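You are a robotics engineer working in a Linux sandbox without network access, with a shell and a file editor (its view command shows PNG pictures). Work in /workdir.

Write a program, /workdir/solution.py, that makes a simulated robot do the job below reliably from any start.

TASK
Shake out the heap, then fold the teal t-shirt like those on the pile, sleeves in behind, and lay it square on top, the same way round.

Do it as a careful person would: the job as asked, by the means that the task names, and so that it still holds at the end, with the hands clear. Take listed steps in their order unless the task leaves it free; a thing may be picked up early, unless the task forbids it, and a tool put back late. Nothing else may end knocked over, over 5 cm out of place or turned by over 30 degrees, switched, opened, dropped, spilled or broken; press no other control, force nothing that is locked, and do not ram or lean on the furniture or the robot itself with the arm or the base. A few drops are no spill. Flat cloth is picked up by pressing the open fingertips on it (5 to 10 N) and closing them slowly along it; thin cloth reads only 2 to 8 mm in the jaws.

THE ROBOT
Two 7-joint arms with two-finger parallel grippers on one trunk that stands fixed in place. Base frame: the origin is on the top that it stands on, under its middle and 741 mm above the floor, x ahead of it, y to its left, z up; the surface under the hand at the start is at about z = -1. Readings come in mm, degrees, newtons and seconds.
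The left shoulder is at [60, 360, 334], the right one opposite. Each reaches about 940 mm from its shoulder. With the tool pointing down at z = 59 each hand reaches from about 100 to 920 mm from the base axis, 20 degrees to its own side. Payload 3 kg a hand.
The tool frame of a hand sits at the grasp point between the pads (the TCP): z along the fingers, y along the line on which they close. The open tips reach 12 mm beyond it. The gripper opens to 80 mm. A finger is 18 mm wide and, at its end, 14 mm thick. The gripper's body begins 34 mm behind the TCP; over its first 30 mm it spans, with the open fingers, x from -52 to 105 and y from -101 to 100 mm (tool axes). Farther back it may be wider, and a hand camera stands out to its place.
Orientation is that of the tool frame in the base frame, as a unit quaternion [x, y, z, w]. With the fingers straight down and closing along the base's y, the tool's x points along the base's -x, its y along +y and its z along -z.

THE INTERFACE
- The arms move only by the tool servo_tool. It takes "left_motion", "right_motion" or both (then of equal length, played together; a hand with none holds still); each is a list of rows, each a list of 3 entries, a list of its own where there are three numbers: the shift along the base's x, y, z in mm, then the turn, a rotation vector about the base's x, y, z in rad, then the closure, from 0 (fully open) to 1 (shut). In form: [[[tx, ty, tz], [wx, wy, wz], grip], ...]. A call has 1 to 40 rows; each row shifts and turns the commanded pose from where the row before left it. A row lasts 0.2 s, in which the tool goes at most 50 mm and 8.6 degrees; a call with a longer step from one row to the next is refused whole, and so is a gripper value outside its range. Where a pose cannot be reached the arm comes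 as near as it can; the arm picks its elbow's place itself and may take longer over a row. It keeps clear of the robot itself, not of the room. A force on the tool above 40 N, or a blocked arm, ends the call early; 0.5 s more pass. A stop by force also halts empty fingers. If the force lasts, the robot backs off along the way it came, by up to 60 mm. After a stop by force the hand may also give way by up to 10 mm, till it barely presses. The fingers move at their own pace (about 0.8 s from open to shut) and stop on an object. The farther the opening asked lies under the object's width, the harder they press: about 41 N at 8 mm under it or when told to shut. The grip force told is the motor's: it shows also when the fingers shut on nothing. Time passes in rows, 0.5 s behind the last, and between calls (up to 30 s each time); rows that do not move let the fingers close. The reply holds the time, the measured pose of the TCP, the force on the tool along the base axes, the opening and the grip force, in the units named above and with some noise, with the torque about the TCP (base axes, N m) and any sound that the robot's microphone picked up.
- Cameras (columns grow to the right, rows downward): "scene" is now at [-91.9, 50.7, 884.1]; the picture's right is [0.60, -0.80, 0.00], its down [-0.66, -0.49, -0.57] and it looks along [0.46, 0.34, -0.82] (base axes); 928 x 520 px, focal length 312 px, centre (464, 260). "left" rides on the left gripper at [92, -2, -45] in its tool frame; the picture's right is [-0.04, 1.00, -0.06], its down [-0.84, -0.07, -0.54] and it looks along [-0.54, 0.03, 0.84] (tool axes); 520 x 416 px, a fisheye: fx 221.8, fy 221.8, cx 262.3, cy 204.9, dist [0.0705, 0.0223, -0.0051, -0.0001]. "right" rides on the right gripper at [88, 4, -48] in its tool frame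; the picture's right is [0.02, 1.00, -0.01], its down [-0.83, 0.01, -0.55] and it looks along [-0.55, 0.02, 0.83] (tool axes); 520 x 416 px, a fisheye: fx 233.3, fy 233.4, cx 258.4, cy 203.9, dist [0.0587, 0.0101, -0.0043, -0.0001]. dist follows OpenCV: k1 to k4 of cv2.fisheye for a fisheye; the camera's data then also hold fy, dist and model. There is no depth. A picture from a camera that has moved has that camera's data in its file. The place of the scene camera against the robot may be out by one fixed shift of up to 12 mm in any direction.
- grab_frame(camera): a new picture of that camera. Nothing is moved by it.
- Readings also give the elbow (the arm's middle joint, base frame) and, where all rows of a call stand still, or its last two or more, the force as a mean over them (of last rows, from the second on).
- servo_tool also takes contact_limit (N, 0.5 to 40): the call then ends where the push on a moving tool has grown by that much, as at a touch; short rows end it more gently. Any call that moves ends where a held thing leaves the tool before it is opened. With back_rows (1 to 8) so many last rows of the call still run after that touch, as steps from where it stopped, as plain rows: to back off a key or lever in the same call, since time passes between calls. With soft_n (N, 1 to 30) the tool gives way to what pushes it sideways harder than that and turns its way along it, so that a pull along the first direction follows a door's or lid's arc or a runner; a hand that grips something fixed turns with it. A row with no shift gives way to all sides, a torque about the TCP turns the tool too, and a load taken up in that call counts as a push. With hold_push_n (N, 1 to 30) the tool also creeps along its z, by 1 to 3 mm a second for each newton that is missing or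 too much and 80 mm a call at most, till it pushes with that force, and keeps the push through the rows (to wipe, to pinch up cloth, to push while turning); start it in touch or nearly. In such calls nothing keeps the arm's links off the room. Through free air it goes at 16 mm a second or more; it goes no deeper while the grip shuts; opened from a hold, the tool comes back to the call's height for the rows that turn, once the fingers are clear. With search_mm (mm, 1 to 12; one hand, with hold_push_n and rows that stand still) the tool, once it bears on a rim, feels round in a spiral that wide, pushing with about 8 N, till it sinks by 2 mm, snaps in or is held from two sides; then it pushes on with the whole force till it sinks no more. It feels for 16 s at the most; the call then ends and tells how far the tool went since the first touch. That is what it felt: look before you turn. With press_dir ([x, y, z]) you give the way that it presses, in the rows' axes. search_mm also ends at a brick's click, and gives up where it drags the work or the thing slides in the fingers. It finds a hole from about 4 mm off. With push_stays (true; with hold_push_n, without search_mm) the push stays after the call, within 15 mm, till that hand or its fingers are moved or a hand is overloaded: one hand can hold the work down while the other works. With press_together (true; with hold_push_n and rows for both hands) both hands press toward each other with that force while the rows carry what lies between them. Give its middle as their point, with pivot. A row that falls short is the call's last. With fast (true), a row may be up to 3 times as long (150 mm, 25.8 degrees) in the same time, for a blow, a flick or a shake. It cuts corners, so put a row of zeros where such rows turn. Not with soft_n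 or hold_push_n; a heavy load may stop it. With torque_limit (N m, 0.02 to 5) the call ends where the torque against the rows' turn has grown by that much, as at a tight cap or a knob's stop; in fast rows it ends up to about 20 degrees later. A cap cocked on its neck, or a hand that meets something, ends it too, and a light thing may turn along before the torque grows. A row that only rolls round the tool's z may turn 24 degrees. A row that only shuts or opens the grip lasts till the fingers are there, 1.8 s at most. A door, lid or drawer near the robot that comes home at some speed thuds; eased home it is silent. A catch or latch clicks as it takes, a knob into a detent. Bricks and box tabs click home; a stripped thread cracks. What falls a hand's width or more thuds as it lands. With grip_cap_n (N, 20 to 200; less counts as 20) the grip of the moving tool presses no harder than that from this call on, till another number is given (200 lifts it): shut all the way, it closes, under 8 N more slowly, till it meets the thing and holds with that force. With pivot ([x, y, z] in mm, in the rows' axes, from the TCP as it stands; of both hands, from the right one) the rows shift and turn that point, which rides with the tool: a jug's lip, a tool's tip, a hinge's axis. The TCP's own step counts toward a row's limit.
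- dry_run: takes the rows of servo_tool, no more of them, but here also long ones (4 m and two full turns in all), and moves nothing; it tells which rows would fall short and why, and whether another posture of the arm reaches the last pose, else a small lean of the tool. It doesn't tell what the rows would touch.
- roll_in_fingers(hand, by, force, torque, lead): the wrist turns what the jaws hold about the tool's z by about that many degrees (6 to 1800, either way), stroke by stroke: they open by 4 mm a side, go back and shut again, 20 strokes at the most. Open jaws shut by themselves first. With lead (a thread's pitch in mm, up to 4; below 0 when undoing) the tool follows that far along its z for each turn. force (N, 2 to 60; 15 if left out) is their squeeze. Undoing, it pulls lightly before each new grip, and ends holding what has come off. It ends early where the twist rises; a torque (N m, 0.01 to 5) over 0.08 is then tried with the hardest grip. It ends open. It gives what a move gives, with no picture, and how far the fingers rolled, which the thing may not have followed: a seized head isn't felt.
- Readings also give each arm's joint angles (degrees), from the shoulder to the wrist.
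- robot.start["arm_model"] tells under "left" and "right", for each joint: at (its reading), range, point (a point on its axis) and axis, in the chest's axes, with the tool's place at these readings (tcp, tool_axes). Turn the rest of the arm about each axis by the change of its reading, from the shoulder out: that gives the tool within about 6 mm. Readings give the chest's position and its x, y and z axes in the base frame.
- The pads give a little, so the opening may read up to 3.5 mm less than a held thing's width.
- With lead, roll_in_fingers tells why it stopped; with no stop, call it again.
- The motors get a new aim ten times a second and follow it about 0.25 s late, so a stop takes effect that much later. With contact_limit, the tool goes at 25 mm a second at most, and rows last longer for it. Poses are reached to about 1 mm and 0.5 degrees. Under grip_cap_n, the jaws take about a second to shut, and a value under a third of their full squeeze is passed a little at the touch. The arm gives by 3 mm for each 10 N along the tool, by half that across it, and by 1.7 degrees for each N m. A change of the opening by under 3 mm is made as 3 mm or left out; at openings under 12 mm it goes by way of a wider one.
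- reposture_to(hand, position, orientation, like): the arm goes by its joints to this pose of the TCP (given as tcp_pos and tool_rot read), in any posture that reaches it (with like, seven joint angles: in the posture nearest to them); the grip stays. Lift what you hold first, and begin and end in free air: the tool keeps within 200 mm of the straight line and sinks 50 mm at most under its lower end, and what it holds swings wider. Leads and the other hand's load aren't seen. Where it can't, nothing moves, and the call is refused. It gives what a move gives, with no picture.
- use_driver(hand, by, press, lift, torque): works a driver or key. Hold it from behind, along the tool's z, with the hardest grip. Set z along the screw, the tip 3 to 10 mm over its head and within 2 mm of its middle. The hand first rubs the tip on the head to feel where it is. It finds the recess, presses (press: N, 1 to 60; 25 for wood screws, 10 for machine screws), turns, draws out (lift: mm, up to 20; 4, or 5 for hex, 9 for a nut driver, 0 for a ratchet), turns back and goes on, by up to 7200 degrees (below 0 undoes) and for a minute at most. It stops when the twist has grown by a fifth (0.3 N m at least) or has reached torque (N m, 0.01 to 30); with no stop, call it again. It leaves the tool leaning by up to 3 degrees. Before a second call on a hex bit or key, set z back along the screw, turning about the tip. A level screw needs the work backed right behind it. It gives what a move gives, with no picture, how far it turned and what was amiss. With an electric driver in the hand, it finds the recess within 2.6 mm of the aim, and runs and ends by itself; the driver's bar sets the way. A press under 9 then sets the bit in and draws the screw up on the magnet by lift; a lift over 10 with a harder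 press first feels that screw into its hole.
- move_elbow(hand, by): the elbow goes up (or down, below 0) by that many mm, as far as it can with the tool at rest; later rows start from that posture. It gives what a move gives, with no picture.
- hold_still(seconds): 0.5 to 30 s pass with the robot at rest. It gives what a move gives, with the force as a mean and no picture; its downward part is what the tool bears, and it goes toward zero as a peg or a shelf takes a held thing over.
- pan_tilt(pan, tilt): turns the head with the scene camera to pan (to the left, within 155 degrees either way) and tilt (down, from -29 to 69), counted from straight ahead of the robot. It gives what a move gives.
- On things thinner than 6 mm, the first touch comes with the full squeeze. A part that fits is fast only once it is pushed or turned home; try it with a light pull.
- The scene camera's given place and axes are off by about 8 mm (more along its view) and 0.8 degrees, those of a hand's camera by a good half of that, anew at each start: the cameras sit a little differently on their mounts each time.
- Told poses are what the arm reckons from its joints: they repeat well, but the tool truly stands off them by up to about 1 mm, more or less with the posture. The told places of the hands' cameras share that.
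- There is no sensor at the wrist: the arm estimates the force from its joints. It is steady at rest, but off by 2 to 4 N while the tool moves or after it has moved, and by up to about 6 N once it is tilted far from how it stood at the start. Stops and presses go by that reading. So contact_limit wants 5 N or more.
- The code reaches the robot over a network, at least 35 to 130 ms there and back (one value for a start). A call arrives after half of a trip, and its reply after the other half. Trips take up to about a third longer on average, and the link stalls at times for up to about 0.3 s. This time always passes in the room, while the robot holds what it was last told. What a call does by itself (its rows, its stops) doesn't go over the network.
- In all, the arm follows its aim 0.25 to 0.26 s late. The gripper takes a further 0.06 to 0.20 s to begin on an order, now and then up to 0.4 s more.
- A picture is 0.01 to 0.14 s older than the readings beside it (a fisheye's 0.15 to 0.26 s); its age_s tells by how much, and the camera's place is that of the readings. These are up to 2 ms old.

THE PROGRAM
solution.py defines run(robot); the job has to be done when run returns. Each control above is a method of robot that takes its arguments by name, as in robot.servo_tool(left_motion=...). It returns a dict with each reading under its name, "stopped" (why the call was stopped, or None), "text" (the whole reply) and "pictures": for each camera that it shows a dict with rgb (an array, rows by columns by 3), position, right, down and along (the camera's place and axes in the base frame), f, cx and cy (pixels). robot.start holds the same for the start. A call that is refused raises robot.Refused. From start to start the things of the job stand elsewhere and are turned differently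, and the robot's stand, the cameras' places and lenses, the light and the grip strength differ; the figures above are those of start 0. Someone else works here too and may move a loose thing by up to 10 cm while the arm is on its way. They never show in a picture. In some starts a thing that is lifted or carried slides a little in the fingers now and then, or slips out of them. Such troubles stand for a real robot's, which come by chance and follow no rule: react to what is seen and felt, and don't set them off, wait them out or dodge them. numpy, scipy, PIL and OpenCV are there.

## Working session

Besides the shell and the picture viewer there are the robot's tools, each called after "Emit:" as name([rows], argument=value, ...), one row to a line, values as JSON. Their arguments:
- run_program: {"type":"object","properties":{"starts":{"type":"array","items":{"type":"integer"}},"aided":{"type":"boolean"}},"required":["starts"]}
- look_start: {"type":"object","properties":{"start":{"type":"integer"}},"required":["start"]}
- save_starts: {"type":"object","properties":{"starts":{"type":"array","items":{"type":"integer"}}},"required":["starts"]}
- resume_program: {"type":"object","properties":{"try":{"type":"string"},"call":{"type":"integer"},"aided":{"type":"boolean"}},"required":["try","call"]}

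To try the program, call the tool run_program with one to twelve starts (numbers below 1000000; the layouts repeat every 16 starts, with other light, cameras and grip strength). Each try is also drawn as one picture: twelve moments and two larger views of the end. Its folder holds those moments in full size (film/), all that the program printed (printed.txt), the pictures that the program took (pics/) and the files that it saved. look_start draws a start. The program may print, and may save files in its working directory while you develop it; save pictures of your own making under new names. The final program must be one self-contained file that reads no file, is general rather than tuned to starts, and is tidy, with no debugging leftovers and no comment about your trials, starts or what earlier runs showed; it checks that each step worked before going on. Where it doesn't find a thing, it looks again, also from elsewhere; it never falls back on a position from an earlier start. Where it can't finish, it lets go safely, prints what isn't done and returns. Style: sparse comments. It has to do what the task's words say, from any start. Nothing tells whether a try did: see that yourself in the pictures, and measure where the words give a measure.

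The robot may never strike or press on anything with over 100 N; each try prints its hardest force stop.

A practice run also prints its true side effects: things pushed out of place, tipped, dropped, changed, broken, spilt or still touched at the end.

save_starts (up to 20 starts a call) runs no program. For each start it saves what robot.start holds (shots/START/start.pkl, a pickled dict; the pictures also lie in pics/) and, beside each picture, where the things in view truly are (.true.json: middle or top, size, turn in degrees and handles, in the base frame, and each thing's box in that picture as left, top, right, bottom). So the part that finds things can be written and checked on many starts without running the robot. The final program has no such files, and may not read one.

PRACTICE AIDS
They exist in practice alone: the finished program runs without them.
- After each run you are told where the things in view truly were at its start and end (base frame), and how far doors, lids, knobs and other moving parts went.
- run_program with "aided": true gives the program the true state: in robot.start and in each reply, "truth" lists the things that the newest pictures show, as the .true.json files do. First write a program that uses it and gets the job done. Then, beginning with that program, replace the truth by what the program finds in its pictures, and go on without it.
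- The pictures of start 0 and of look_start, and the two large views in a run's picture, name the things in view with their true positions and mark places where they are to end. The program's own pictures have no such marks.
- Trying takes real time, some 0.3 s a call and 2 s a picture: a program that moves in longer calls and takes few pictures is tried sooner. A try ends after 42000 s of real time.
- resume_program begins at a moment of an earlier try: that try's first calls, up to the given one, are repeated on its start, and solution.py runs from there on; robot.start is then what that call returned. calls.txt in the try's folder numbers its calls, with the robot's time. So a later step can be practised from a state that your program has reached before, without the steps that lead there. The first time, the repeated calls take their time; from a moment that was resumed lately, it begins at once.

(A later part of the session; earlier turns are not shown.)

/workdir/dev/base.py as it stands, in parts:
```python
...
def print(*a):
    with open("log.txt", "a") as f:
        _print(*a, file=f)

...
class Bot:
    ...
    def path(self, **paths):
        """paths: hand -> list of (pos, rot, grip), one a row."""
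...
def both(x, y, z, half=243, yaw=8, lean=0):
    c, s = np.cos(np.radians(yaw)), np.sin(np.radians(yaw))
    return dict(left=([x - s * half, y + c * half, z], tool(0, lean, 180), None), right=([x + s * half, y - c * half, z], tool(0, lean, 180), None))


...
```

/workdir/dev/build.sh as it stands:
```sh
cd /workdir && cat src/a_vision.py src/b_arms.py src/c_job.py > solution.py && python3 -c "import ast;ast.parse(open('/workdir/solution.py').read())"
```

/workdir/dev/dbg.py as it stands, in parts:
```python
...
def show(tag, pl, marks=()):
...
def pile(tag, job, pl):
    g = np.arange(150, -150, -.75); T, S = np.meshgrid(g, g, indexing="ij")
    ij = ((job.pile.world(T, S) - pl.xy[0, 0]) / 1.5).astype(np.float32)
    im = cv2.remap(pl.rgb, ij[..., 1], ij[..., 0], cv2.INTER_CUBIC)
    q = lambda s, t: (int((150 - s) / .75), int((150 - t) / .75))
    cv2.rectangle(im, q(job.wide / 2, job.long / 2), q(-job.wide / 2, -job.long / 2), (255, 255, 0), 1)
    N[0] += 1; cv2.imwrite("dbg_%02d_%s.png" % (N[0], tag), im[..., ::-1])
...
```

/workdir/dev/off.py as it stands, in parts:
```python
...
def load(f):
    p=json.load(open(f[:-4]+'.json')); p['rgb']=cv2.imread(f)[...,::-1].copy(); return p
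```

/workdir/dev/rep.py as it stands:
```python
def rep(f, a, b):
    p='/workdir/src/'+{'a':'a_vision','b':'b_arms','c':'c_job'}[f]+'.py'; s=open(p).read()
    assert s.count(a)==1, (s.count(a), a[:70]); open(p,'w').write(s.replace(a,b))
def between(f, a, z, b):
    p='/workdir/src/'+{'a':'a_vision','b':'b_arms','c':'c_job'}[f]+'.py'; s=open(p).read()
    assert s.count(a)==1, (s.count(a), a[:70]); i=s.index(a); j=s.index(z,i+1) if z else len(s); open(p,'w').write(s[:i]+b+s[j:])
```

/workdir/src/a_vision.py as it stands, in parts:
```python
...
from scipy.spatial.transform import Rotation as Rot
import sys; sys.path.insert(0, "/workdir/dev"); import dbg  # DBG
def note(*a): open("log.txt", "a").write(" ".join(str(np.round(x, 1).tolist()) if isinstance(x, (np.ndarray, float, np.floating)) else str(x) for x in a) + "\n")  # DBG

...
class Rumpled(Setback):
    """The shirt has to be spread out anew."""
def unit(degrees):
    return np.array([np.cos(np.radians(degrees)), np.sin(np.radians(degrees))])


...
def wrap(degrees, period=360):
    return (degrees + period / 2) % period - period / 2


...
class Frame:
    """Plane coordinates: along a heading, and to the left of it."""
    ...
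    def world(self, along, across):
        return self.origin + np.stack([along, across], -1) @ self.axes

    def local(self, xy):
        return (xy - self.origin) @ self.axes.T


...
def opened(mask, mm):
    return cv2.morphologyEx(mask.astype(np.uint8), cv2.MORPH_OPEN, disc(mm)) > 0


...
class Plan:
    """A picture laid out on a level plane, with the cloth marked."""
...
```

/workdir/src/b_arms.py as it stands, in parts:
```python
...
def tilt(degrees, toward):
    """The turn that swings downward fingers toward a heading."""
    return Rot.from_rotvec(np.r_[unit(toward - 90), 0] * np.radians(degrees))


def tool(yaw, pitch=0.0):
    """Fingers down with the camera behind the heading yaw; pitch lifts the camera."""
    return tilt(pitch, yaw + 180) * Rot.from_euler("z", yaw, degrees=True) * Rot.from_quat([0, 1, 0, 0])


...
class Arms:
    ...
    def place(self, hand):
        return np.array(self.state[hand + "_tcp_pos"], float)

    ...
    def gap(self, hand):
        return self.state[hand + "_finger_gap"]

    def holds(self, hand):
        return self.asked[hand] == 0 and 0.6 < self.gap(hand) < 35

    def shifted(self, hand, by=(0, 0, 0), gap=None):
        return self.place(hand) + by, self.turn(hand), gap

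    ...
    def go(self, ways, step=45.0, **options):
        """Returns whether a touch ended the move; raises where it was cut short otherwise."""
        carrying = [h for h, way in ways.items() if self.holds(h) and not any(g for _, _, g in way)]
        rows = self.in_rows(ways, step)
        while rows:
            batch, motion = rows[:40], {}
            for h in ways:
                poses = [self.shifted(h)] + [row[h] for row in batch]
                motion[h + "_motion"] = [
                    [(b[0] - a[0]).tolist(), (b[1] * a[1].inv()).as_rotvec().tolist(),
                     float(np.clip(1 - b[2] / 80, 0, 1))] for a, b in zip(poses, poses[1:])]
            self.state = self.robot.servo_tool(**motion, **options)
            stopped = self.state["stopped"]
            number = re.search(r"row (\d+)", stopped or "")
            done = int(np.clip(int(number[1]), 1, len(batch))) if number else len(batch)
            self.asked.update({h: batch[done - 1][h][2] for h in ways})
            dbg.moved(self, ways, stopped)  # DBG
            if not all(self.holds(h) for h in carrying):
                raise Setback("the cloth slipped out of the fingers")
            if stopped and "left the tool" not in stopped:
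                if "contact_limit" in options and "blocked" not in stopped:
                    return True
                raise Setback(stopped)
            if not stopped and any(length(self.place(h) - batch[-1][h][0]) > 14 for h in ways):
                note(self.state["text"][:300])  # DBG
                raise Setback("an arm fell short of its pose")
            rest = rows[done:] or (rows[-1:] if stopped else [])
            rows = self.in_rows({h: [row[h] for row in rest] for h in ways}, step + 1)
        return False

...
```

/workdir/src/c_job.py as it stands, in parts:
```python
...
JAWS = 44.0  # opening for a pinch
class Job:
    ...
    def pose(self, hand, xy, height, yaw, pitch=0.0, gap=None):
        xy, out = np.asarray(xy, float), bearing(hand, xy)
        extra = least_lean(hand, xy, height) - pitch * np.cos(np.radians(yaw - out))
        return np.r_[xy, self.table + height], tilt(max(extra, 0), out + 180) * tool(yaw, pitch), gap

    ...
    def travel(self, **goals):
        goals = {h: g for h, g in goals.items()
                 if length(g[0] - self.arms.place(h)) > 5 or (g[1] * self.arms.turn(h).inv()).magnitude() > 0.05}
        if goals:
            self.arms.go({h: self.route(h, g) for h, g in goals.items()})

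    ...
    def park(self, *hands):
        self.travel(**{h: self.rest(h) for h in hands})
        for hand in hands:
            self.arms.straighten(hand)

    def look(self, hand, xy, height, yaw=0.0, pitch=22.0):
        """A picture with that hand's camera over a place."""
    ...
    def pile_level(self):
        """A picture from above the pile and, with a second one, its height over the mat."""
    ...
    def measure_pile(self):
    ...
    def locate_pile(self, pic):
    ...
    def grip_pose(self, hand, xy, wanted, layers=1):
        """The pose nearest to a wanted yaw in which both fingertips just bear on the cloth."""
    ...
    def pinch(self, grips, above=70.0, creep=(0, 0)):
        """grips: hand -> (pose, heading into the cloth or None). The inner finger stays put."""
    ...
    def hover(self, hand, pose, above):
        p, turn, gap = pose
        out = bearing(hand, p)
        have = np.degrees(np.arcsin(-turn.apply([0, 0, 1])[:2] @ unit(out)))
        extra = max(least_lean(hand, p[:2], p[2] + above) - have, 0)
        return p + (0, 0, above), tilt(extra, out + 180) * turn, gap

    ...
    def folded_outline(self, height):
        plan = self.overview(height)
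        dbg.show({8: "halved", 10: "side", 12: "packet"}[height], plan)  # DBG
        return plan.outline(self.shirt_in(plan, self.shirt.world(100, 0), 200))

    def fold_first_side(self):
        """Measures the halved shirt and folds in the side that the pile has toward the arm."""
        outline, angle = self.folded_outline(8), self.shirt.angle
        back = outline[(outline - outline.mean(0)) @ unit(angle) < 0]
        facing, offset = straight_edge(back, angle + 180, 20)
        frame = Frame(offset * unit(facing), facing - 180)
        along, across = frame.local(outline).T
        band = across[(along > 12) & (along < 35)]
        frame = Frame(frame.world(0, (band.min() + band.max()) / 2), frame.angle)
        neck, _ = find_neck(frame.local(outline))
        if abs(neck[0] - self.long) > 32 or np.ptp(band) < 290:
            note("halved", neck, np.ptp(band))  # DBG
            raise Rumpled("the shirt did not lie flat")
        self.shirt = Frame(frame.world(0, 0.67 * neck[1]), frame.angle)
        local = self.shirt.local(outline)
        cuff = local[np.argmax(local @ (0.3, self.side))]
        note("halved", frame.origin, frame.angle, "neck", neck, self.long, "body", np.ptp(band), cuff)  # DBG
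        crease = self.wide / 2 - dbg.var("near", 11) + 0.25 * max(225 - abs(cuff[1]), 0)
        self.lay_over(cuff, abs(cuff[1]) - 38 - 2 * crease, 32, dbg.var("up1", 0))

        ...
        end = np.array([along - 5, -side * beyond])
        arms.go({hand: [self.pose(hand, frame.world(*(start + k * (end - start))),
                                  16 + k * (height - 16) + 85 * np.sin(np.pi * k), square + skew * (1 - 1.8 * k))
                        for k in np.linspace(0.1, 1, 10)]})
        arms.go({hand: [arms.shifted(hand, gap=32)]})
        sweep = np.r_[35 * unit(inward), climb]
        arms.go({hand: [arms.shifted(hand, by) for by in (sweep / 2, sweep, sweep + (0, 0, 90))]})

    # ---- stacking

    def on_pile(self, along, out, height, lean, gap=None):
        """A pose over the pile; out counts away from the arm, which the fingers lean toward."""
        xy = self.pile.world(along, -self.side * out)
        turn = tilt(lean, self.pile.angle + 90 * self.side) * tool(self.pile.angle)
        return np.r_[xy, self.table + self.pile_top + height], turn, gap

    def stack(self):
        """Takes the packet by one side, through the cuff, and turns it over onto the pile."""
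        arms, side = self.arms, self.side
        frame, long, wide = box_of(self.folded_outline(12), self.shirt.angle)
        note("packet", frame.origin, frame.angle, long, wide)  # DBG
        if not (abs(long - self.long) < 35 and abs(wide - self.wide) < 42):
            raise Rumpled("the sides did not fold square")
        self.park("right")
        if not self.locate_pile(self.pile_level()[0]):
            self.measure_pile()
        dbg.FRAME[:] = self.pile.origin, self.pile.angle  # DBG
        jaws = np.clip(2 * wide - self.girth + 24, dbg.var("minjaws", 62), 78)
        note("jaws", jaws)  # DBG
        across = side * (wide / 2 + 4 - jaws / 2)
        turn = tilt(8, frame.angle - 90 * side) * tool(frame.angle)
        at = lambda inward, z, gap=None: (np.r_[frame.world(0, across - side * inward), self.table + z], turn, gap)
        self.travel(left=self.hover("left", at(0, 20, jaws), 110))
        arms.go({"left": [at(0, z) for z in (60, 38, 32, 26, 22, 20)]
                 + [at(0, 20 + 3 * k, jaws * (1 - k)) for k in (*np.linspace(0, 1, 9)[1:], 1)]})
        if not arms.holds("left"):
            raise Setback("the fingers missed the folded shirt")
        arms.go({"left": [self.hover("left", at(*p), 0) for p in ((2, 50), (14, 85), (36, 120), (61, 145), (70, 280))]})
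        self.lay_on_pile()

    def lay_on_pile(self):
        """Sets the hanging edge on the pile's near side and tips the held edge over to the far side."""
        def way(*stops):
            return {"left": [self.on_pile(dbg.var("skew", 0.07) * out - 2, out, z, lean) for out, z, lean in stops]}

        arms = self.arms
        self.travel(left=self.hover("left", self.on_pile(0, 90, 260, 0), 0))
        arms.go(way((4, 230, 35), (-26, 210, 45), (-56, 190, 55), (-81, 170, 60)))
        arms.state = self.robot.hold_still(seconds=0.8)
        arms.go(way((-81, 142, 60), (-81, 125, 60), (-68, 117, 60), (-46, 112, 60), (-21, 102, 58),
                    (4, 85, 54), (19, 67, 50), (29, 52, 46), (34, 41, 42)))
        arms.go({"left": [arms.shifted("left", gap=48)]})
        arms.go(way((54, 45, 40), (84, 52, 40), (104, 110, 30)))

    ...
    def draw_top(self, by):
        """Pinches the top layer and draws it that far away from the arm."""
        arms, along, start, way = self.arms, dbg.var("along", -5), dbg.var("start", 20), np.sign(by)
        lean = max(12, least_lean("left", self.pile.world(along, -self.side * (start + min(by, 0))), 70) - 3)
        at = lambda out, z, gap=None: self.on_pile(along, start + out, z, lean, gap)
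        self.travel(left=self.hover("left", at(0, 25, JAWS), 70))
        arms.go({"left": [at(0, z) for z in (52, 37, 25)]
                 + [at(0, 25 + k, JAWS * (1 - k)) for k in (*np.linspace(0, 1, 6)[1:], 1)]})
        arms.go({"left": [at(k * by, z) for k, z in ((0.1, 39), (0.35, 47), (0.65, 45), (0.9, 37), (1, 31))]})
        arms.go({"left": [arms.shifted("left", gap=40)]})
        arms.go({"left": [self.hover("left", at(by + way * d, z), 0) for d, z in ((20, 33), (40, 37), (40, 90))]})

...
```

View /tmp/a.png

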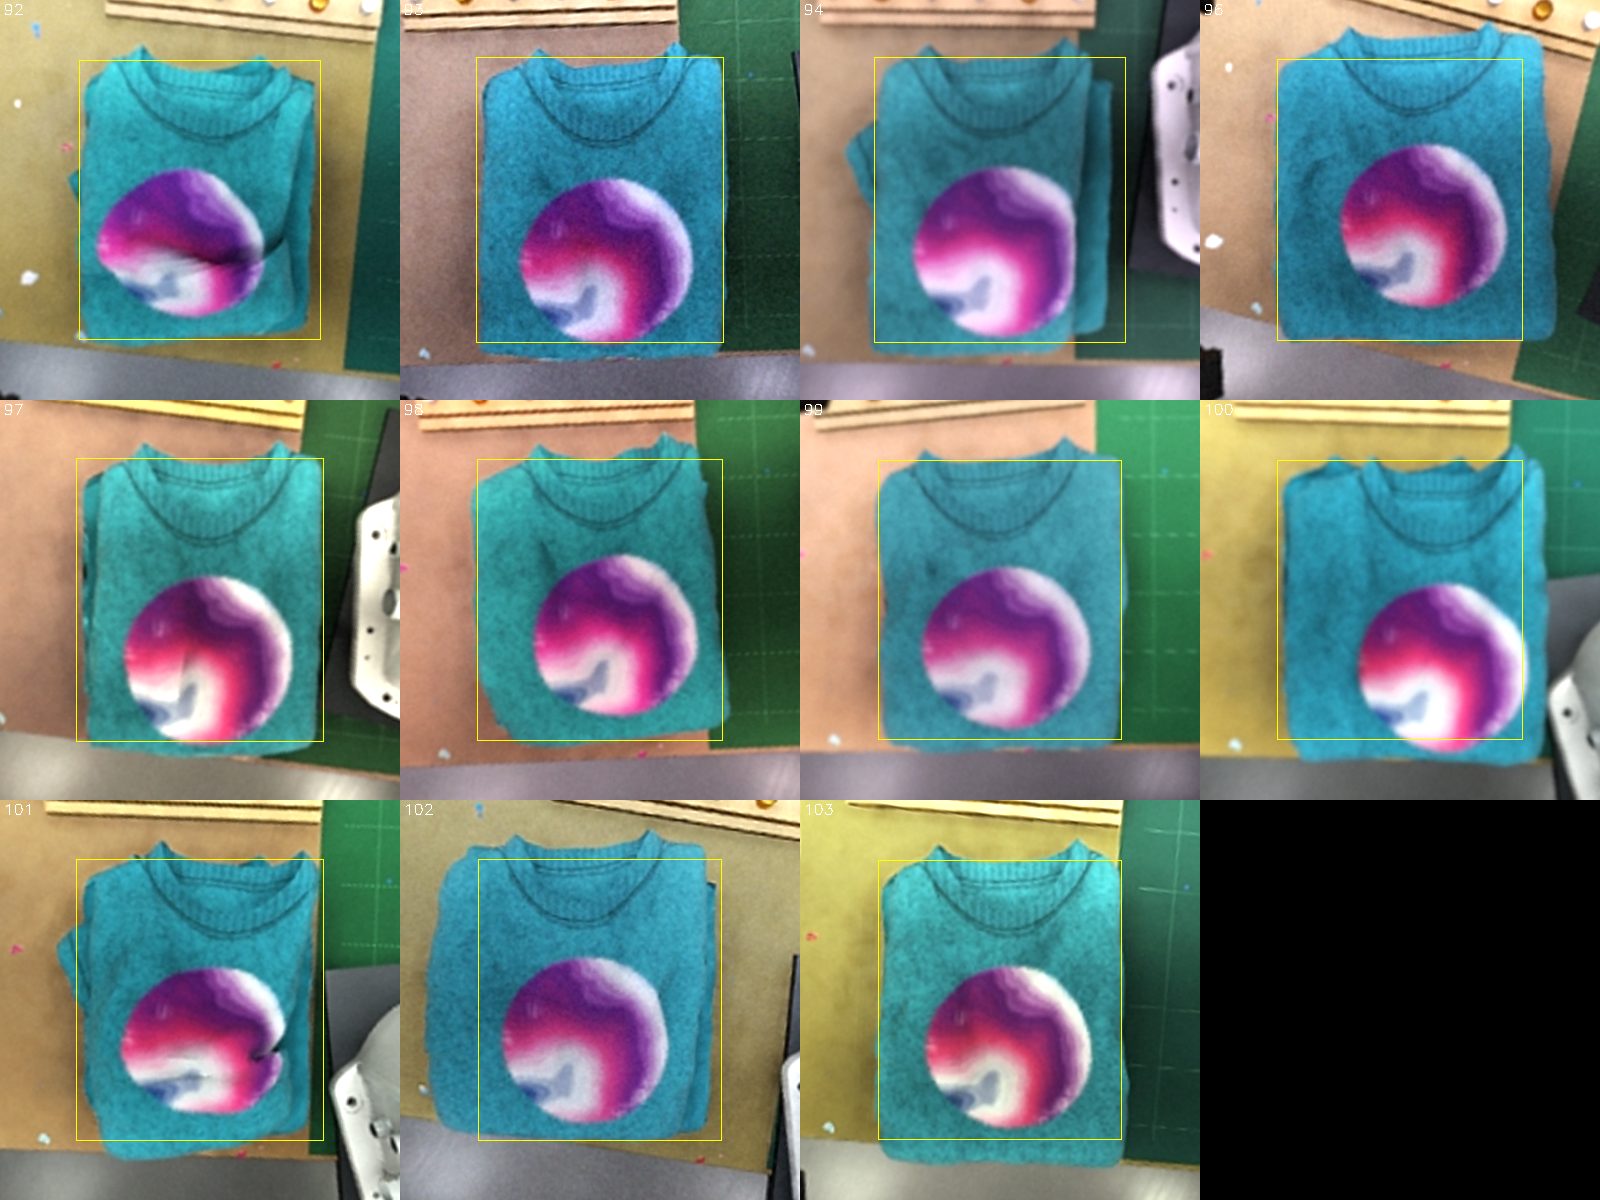

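```bash
cd /workdir; for d in runs/06[35]*; do echo -n "${d#runs/} "; grep -h "\.draw_top<\|^print\|\.stack<" $d/log.txt | sed -E 's/.*draw_top<.* g([0-9.]+) f\[([^]]*)\].*/g\1/; s/.*stack<.* g([0-9.]+) f.*/S\1/; s/^print ([-0-9.]+) ([-0-9]+).*top ([0-9]+).*/[\2 t\3]/' | grep -v "^g[34][0-9]\." | tr '\n' ' '; echo; done; grep -n "" runs/065_start101/calls.txt | sed -n 70,125p | cut -d: -f2 | tr '\n' ';' | sed 's/servo_tool/s/g; s/ s / /g'; grep "crease\|lay_over\|^halved\|^packet" runs/065_start101/log.txt | cut -c1-110
```

```text
063_start68 S11.0 S10.6 [-62 t39] g9.1 g9.1 [-6 t37] [-11 t22] 
063_start70 S9.2 S9.2 [-49 t33] g8.6 g8.6 [-8 t30] [-5 t17] 
063_start71 S8.5 S8.5 [-59 t39] g7.0 g7.0 [-12 t30] [-11 t19] 
063_start83 S8.7 S8.0 [-51 t48] g6.8 g6.6 [-17 t40] g4.1 g4.1 [-7 t27] 
063_start84 
063_start85 
063_start86 S10.4 S10.1 [-51 t45] g7.2 g7.2 [-6 t37] [-2 t27] 
063_start87 S8.3 S7.7 [-52 t43] g8.6 g8.5 [-15 t40] [-12 t23] 
063_start88 S7.8 S7.5 [-58 t38] g5.4 g5.4 [-17 t32] g4.8 g4.8 [-10 t18] 
063_start89 S8.7 S8.4 [-54 t34] g7.4 g7.4 [-16 t31] [-14 t17] 
063_start90 S11.6 S11.6 [-54 t34] g7.1 g7.1 [7 t30] [9 t18] 
063_start91 S8.3 S8.3 [-41 t46] g6.5 g6.5 [-13 t37] [-10 t20] 
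065_start100 S8.2 S8.2 [-59 t32] g2.9 g2.9 [-36 t30] g3.2 g3.2 [-33 t19] 
065_start101 S8.9 S8.9 [-49 t54] g5.3 g5.0 [-0 t45] [-6 t25] 
065_start102 S7.1 S6.8 [-87 t46] g8.1 g8.1 [-22 t38] g1.9 g1.9 [9 t20] 
065_start103 S9.4 S9.2 [-54 t37] g6.9 g6.9 [-11 t32] [-9 t21] 
065_start92 S8.7 S8.4 [-43 t55] g7.6 g7.3 [7 t49] [9 t29] 
065_start93 S8.2 S8.0 [-54 t36] g8.3 g8.3 [-8 t36] [-7 t22] 
065_start94 S8.6 S8.4 [-58 t50] g7.8 g7.6 [-5 t42] [-4 t23] 
065_start95 
065_start96 S8.1 S8.1 [-71 t33] g7.5 g7.5 [-25 t26] g0.0 g0.0 [-20 t18] 
065_start97 S8.6 S8.6 [-58 t40] g8.0 g8.0 [-10 t38] [-9 t24] 
065_start98 S10.7 S10.0 [-74 t32] g8.9 g8.5 [-15 t27] [-14 t17] 
065_start99 S10.9 S10.8 [-33 t36] g4.3 g4.3 [-8 t32] [-5 t19] 
70 153.0 hold_still;71 153.0 grab_frame;72 157.1 s;73 159.5 reposture_to;74 162.4 s;75 165.4 s;76 168.1 s;77 169.3 s;78 171.0 s;79 174.7 s;80 177.6 s;81 178.4 reposture_to;82 179.5 hold_still;83 179.5 grab_frame;84 182.8 s;85 185.8 s;86 188.4 s;87 189.7 s;88 191.0 s;89 192.8 s;90 193.9 hold_still;91 193.9 grab_frame;92 197.2 s;93 200.2 s;94 201.9 reposture_to;95 203.0 hold_still;96 203.1 grab_frame;97 204.8 s;98 205.9 hold_still;99 206.0 grab_frame;100 214.1 s;101 219.2 s;102 222.2 s;103 227.7 s;104 230.4 s;105 231.8 hold_still;106 234.2 s;107 235.3 s;108 236.7 s;109 239.7 s;110 240.7 hold_still;111 240.8 grab_frame;112 242.6 s;113 243.6 hold_still;114 243.7 grab_frame;115 247.1 s;116 250.6 s;117 252.2 s;118 253.3 s;119 254.7 s;120 257.7 s;121 258.8 hold_still;122 258.8 grab_frame;123 260.6 s;124 262.1 reposture_to;125 263.1 hold_still;halved [470.6, 33.4] 175.6 neck [226.2, 12.6] 212.8 body 328.2 [132.2, -231.3]
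  .pinch<lay_over t=165/1240 l[370, 219, 10] g3.6 f[1, 3, -3] q[22, 20, -2, 162, -17, -2, 18] 
  .lay_over<fold_first_side t=168/1277 l[364, 3, 26] g3.6 f[0, 3, -1] q[39, 25, 8, 141, -14, 15, 68] 
  .lay_over<fold_first_side t=169/1298 l[364, 3, 25] g31.7 f[0, 3, -2] q[39, 26, 8, 141, -14, 15, 68] 
  .lay_over<fold_first_side t=171/1321 l[361, -32, 116] g31.7 f[-1, 2, -2] q[38, 14, 14, 139, -7, 28, 65] 
crease 75.1 [118.1, 242.3]
  .pinch<lay_over t=186/1372 r[356, -162, 10] g2.2 f[-1, -2, 2] q[29, 20, 0, 159, -20, 1, 38] 
  .lay_over<fold_second_side t=188/1411 r[380, 42, 30] g2.2 f[-1, -1, 1] q[41, 29, 8, 132, -12, 19, 77] 
  .lay_over<fold_second_side t=190/1429 r[381, 42, 29] g32.2 f[-2, 0, 1] q[41, 29, 8, 132, -12, 19, 77] 
  .lay_over<fold_second_side t=191/1444 r[383, 77, 134] g32.2 f[-1, 2, 0] q[40, 17, 13, 129, -7, 34, 74] 
packet [359.0, 25.2] 175.8 228.1 176.0
```

```bash
cd /workdir && cat > /tmp/t.py <<'EOF'
import sys,glob,re,numpy as np
sys.path.insert(0,'/workdir'); import solution as S
N=lambda l:list(map(float,re.findall(r'-?[\d.]+',l)))
for d in sorted(glob.glob('/workdir/runs/06[035]*')):
    for l in open(d+'/log.txt'):
        if l.startswith('halved') and 'neck' in l:
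            n=N(l); f=S.Frame(n[:2],n[2]); f=S.Frame(f.world(0,.67*n[4]),n[2]); neck=n[3:5]
        elif l.startswith('   truth'): t=np.array(re.findall(r'\((-?\d+),(-?\d+),(-?\d+)\)',l),float)
        elif l.startswith('crease'): c1=N(l)[0]; t1=f.local(t[:,:2])
        elif l.startswith('packet'):
            n=N(l); p=f.local(np.array(n[:2])); t2=f.local(t[:,:2])
            print(d[-11:],'c1 %.0f edge moved %.0f  ang %.0f | true neck out after1 %.0f after2 %.0f tip1 %.0f %.0f'%(c1,-p[1]+n[4]/2-c1,S.wrap(n[2]-f.angle),-t1[8,1],-t2[8,1],-t1[7,1],-t2[7,1]))
EOF
python3 /tmp/t.py
```

```text
060_start56 c1 94 edge moved 11  ang 1 | true neck out after1 -9 after2 -9 tip1 -22 -2
060_start57 c1 88 edge moved -2  ang 2 | true neck out after1 -0 after2 1 tip1 -43 -30
060_start58 c1 80 edge moved 7  ang 1 | true neck out after1 -6 after2 -6 tip1 -61 -48
060_start59 c1 102 edge moved 7  ang 1 | true neck out after1 -4 after2 -4 tip1 -5 22
060_start60 c1 83 edge moved 5  ang -0 | true neck out after1 -9 after2 -9 tip1 -44 -23
060_start61 c1 95 edge moved 6  ang 1 | true neck out after1 3 after2 3 tip1 -49 -35
060_start62 c1 72 edge moved 7  ang -1 | true neck out after1 1 after2 1 tip1 -66 -51
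060_start63 c1 89 edge moved -0  ang -0 | true neck out after1 2 after2 3 tip1 -36 -16
060_start64 c1 80 edge moved 3  ang -1 | true neck out after1 -1 after2 -1 tip1 -63 -50
060_start65 c1 102 edge moved 3  ang 0 | true neck out after1 0 after2 0 tip1 -19 -6
060_start66 c1 81 edge moved 4  ang -0 | true neck out after1 1 after2 1 tip1 -53 -44
060_start67 c1 83 edge moved 4  ang 0 | true neck out after1 2 after2 3 tip1 -53 -39
063_start68 c1 86 edge moved 8  ang -0 | true neck out after1 -3 after2 -3 tip1 -16 -6
063_start70 c1 78 edge moved 2  ang -2 | true neck out after1 -1 after2 0 tip1 -68 -52
063_start71 c1 78 edge moved 7  ang 1 | true neck out after1 1 after2 2 tip1 -60 -43
063_start83 c1 73 edge moved 3  ang -2 | true neck out after1 -4 after2 -4 tip1 -12 -3
063_start86 c1 64 edge moved 1  ang -0 | true neck out after1 7 after2 8 tip1 -20 -15
063_start87 c1 77 edge moved 4  ang 0 | true neck out after1 -7 after2 -7 tip1 -76 -63
063_start88 c1 80 edge moved 2  ang -0 | true neck out after1 4 after2 4 tip1 -63 -31
063_start89 c1 77 edge moved 8  ang -0 | true neck out after1 0 after2 0 tip1 -52 -31
063_start90 c1 66 edge moved 8  ang -1 | true neck out after1 6 after2 6 tip1 -80 -66
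063_start91 c1 74 edge moved 12  ang -1 | true neck out after1 10 after2 10 tip1 -30 -14
65_start100 c1 81 edge moved 14  ang -0 | true neck out after1 0 after2 0 tip1 -55 -30
65_start101 c1 75 edge moved 5  ang 0 | true neck out after1 1 after2 2 tip1 -51 -46
65_start102 c1 99 edge moved 23  ang -4 | true neck out after1 -6 after2 -6 tip1 13 56
65_start103 c1 80 edge moved 6  ang -0 | true neck out after1 -3 after2 -1 tip1 -66 -56
065_start92 c1 84 edge moved -1  ang -3 | true neck out after1 3 after2 3 tip1 5 8
065_start93 c1 82 edge moved 5  ang 0 | true neck out after1 2 after2 3 tip1 -50 -31
065_start94 c1 87 edge moved 1  ang -1 | true neck out after1 2 after2 3 tip1 -58 -55
065_start96 c1 89 edge moved 5  ang -0 | true neck out after1 0 after2 0 tip1 -66 -56
065_start97 c1 84 edge moved 4  ang 1 | true neck out after1 -4 after2 -4 tip1 -62 -48
065_start98 c1 80 edge moved 5  ang 0 | true neck out after1 -12 after2 -11 tip1 -42 -32
065_start99 c1 75 edge moved 4  ang -0 | true neck out after1 11 after2 11 tip1 -13 -1
```

```bash
cd /workdir && cp -r src src_065 && cat > /tmp/e5.py <<'EOF'
import sys; sys.path.insert(0,'/workdir/dev')
from rep import *
between('c','        crease = self.wide / 2 - dbg.var("near", 11)','    # ---- stacking','''        self.waist = neck[0] / 2
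        arms, side, inward = self.arms, self.side, self.shirt.angle - 90 * self.side
        hand = "left" if unit(inward)[1] < 0 else "right"
        along, reach = cuff[0] - 23, abs(cuff[1])
        crease = self.wide / 2 - dbg.var("near", 14) + 0.25 * max(225 - reach, 0)
        self.lay_over(hand, wrap(self.shirt.angle, 180), (along, side * (reach - 28)),
                      (along - 5, side * (2 * crease + 38 - reach)), 32)
        arms.go({hand: [arms.shifted(hand, gap=32)]})
        sweep = np.r_[35 * unit(inward), 0]
        arms.go({hand: [arms.shifted(hand, by) for by in (sweep / 2, sweep, sweep + (0, 0, 90))]})

    def lay_over(self, hand, yaw, start, end, height):
        """Pinches a cuff and carries it over the shirt in an arc."""
        frame, side = self.shirt, np.sign(start[1])
        self.park("right" if hand == "left" else "left")
        grip = self.pose(hand, frame.world(*start), 15, yaw + 15 * side, gap=JAWS)
        self.travel(**{hand: self.hover(hand, grip, 150)})
        self.pinch({hand: (grip, frame.angle - 90 * side)}, above=150)
        start = frame.local(self.arms.place(hand)[:2])
        self.arms.go({hand: [self.pose(hand, frame.world(*(start + k * (end - start))),
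                                       16 + k * (height - 16) + 85 * np.sin(np.pi * k), yaw + side * (15 - 27 * k))
                             for k in np.linspace(0.1, 1, 10)]})

    def fold_second_side(self):
        """Lays the second cuff by the first fold and, pinning it with one finger, takes both."""
        arms, frame, side = self.arms, self.shirt, self.side
        self.park("right")
        if not self.locate_pile(self.pile_level()[0]):
            self.measure_pile()
        along, across = frame.local(self.folded_outline(10)).T
        out = side * across
        crease = np.median(out[(out > 0) & (along > 60) & (along < 160)])
        line = np.clip(along[np.argmax(0.3 * along - out)] - 12, self.waist - 5, self.waist + 14)
        reach = -np.mean(out[(out < 0) & (np.abs(along - line) < 6)])
        note("crease", crease, np.array([line, reach]))  # DBG
        if not (50 < crease < 115 and 165 < reach < 280):
            raise Rumpled("the first side did not fold over")
        pin = side * (crease - dbg.var("pin", 72))
        self.lay_over("left", frame.angle, (line, -side * (reach - dbg.var("bite", 8))), (self.waist, pin), 60)

        def pinning(height, lean, gap):
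            turn = tilt(lean, frame.angle - 90 * side) * tool(frame.angle)
            tip = np.r_[frame.world(self.waist, pin), self.table + height]
            return tip - turn.apply([0, -side * gap / 2, 12]), turn, gap
        z = dbg.var("pinz", 15)
        arms.go({"left": [pinning(h, -18, 0) for h in (36, 24, z + 3, z)]})
        arms.go({"left": [pinning(z, -18, gap) for gap in np.linspace(12, 80, 9)]
                 + [pinning(z - 2, lean, 80) for lean in (-12, -6, 0, 4, 7)]})
        p, turn, _ = pinning(13, 7, 80)
        arms.go({"left": [(p + (0, 0, 3 * k), turn, 80 * (1 - k)) for k in (*np.linspace(0, 1, 10), 1)]})
        dbg.FRAME[:] = frame.world(self.waist, 0), frame.angle  # DBG
        pic = self.look("right", frame.world(self.waist, 0) - (0, 190), 400)
        plan = Plan(pic, self.table + 12, frame.world(self.waist, 0), 300)
        dbg.show("packet", plan)  # DBG
        out = side * frame.local(plan.xy[opened(plan.teal, 10)])[:, 1]
        note("packet", 2 * self.waist, crease - out.min())  # DBG
        if not 50 < -out.min(initial=0) < 135:
            raise Rumpled("the second side did not fold over")

''')
between('c','    def stack(self):','    def lay_on_pile','''    def stack(self):
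        """Raises the folded shirt by the held edge and turns it over onto the pile."""
        arms = self.arms
        if not arms.holds("left"):
            raise Rumpled("the folded shirt is not in the fingers")
        dbg.FRAME[:] = self.pile.origin, self.pile.angle  # DBG
        inward = unit(self.shirt.angle - 90 * self.side)
        arms.go({"left": [self.hover("left", arms.shifted("left", np.r_[by * inward, up]), 0)
                          for by, up in ((2, 28), (14, 63), (36, 98), (58, 123), (66, 258))]})
        self.lay_on_pile()

''')
between('c','''        arms.go({"left": [at(0, z) for z in (52, 37, 25)]''','''        arms.go({"left": [at(k * by, z)''','''        for z in (24, 19, 15):
            arms.go({"left": [at(0, z + up, JAWS) for up in (25, 12, 0)]
                     + [at(0, z + k, JAWS * (1 - k)) for k in (*np.linspace(0, 1, 6)[1:], 1)]})
            if arms.gap("left") > 4:  # more than the uppermost layer
                break
''')
rep('c','dbg.var("start", 20)','dbg.var("start", 24)')
rep('c','dbg.var("along", -5)','dbg.var("along", -8)')
EOF
python3 /tmp/e5.py; echo '{"setbacks":[1],"pinz":[15,12],"bite":[8,8,14,14],"pin":[72,72,72,72,80,80,80,80]}' > dev/vars.json; bash dev/build.sh; python3 dev/lint.py | head; python3 - <<'EOF'
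import sys; sys.path.insert(0,'/workdir'); from solution import *
for ang in (176,0):
  side=-1; f=Frame((0,0),ang)
  for lean in(-18,7):
    turn=tilt(lean, ang-90*side)*tool(ang)
    i=turn.apply([0,-side*40,12]); o=turn.apply([0,side*40,12])
    print(ang,lean,'inner out',side*f.local(i[:2])[1],i[2],'outer',side*f.local(o[:2])[1],o[2])
EOF
grep -h "\.stack<" runs/065_start10[0-3]/log.txt | head -8; python3 -c "
import pickle,glob
s=pickle.load(open(glob.glob('/workdir/shots/*/start.pkl')[0],'rb')); m=s['arm_model']['left']; print([j['range'] for j in m['joints']] if 'joints' in m else m)"
```

```text
unused globals set()
Job missing set() unused {'mat_'}
176 -18 inner out -34.334056719306766 -23.77335797053974 outer 41.75046458430551 0.9480015794560512
176 7 inner out -41.16427818651466 -7.035780083489966 outer 38.239413944791124 -16.785327555901766
0 -18 inner out -34.33405671930677 -23.77335797053974 outer 41.75046458430552 0.9480015794560543
0 7 inner out -41.16427818651466 -7.035780083489966 outer 38.23941394479112 -16.785327555901766
  .stack<run t=222/1543 l[368, 100, 17] g8.2 f[1, -1, 4] q[24, 23, 17, 154, 25, -1, -169] 
  .stack<run t=225/1592 l[364, 30, 272] g8.2 f[1, -1, 2] q[33, -15, 13, 146, 13, 44, -147] 
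  .stack<run t=219/1522 l[363, 82, 17] g8.9 f[1, 3, 2] q[28, 23, 16, 152, 24, 0, -165] 
  .stack<run t=222/1576 l[358, 13, 273] g8.9 f[-1, 3, -2] q[36, -14, 12, 145, 13, 44, -145] 
  .stack<run t=217/1533 l[361, 150, 18] g7.1 f[0, -1, 2] q[22, 21, 19, 156, 54, 0, -199] 
  .stack<run t=220/1573 l[355, 80, 272] g6.8 f[0, 0, -1] q[35, -22, 7, 153, 12, 46, -152] 
  .stack<run t=224/1499 l[374, 196, 22] g9.4 f[1, -2, 7] q[6, 20, 26, 160, 43, -3, -190] 
  .stack<run t=226/1536 l[378, 128, 277] g9.2 f[0, 0, -1] q[19, -26, 16, 154, 18, 48, -156] 
{'at': [-26.48, -28.31, 0.79, 144.33, 0.37, 64.01, -25.98], 'range': [[-164.0, 164.0], [-99.0, 99.0], [-164.0, 164.0], [6.0, 174.0], [-164.0, 164.0], [-33.0, 179.0], [-209.0, 119.0]], 'point': [[60.0, 360.0, 0.0], [60.0, 360.0, 0.0], [-74.1, 293.2, 278.2], [-8.6, 324.5, 317.4], [334.4, 490.9, 223.0], [334.4, 490.9, 223.0], [413.5, 529.5, 116.0]], 'axis': [[0.0, 0.0, -1.0], [-0.4459, 0.8951, 0.0], [0.4245, 0.2115, -0.8804], [-0.4349, 0.9004, 0.0066], [-0.8079, -0.3934, 0.4388], [-0.4375, 0.8992, 0.0007], [0.0008, -0.0004, 1.0]], 'slides': [False, False, False, False, False, False, False], 'tcp': [413.4, 529.5, 16.0], 'tool_axes': [[-1.0, 0.0007, 0.0008], [0.0007, 1.0, 0.0004], [-0.0008, 0.0004, -1.0]]}
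```

```bash
cd /workdir && cat > /tmp/e6.py <<'EOF'
import sys; sys.path.insert(0,'/workdir/dev')
from rep import *
rep('c','''        grip = self.pose(hand, frame.world(*start), 15, yaw + 15 * side, gap=JAWS)
        self.travel(**{hand: self.hover(hand, grip, 150)})
        self.pinch({hand: (grip, frame.angle - 90 * side)}, above=150)
''','''        p, turn, gap = self.grip_pose(hand, frame.world(*start), wrap(yaw, 180) + 15 * side)
        turn = turn * Rot.from_euler("z", yaw - wrap(yaw, 180), degrees=True)
        self.pinch({hand: ((p, turn, gap), frame.angle - 90 * side)}, above=100)
''')
EOF
python3 /tmp/e6.py; bash dev/build.sh
```

```text
(no output)
```

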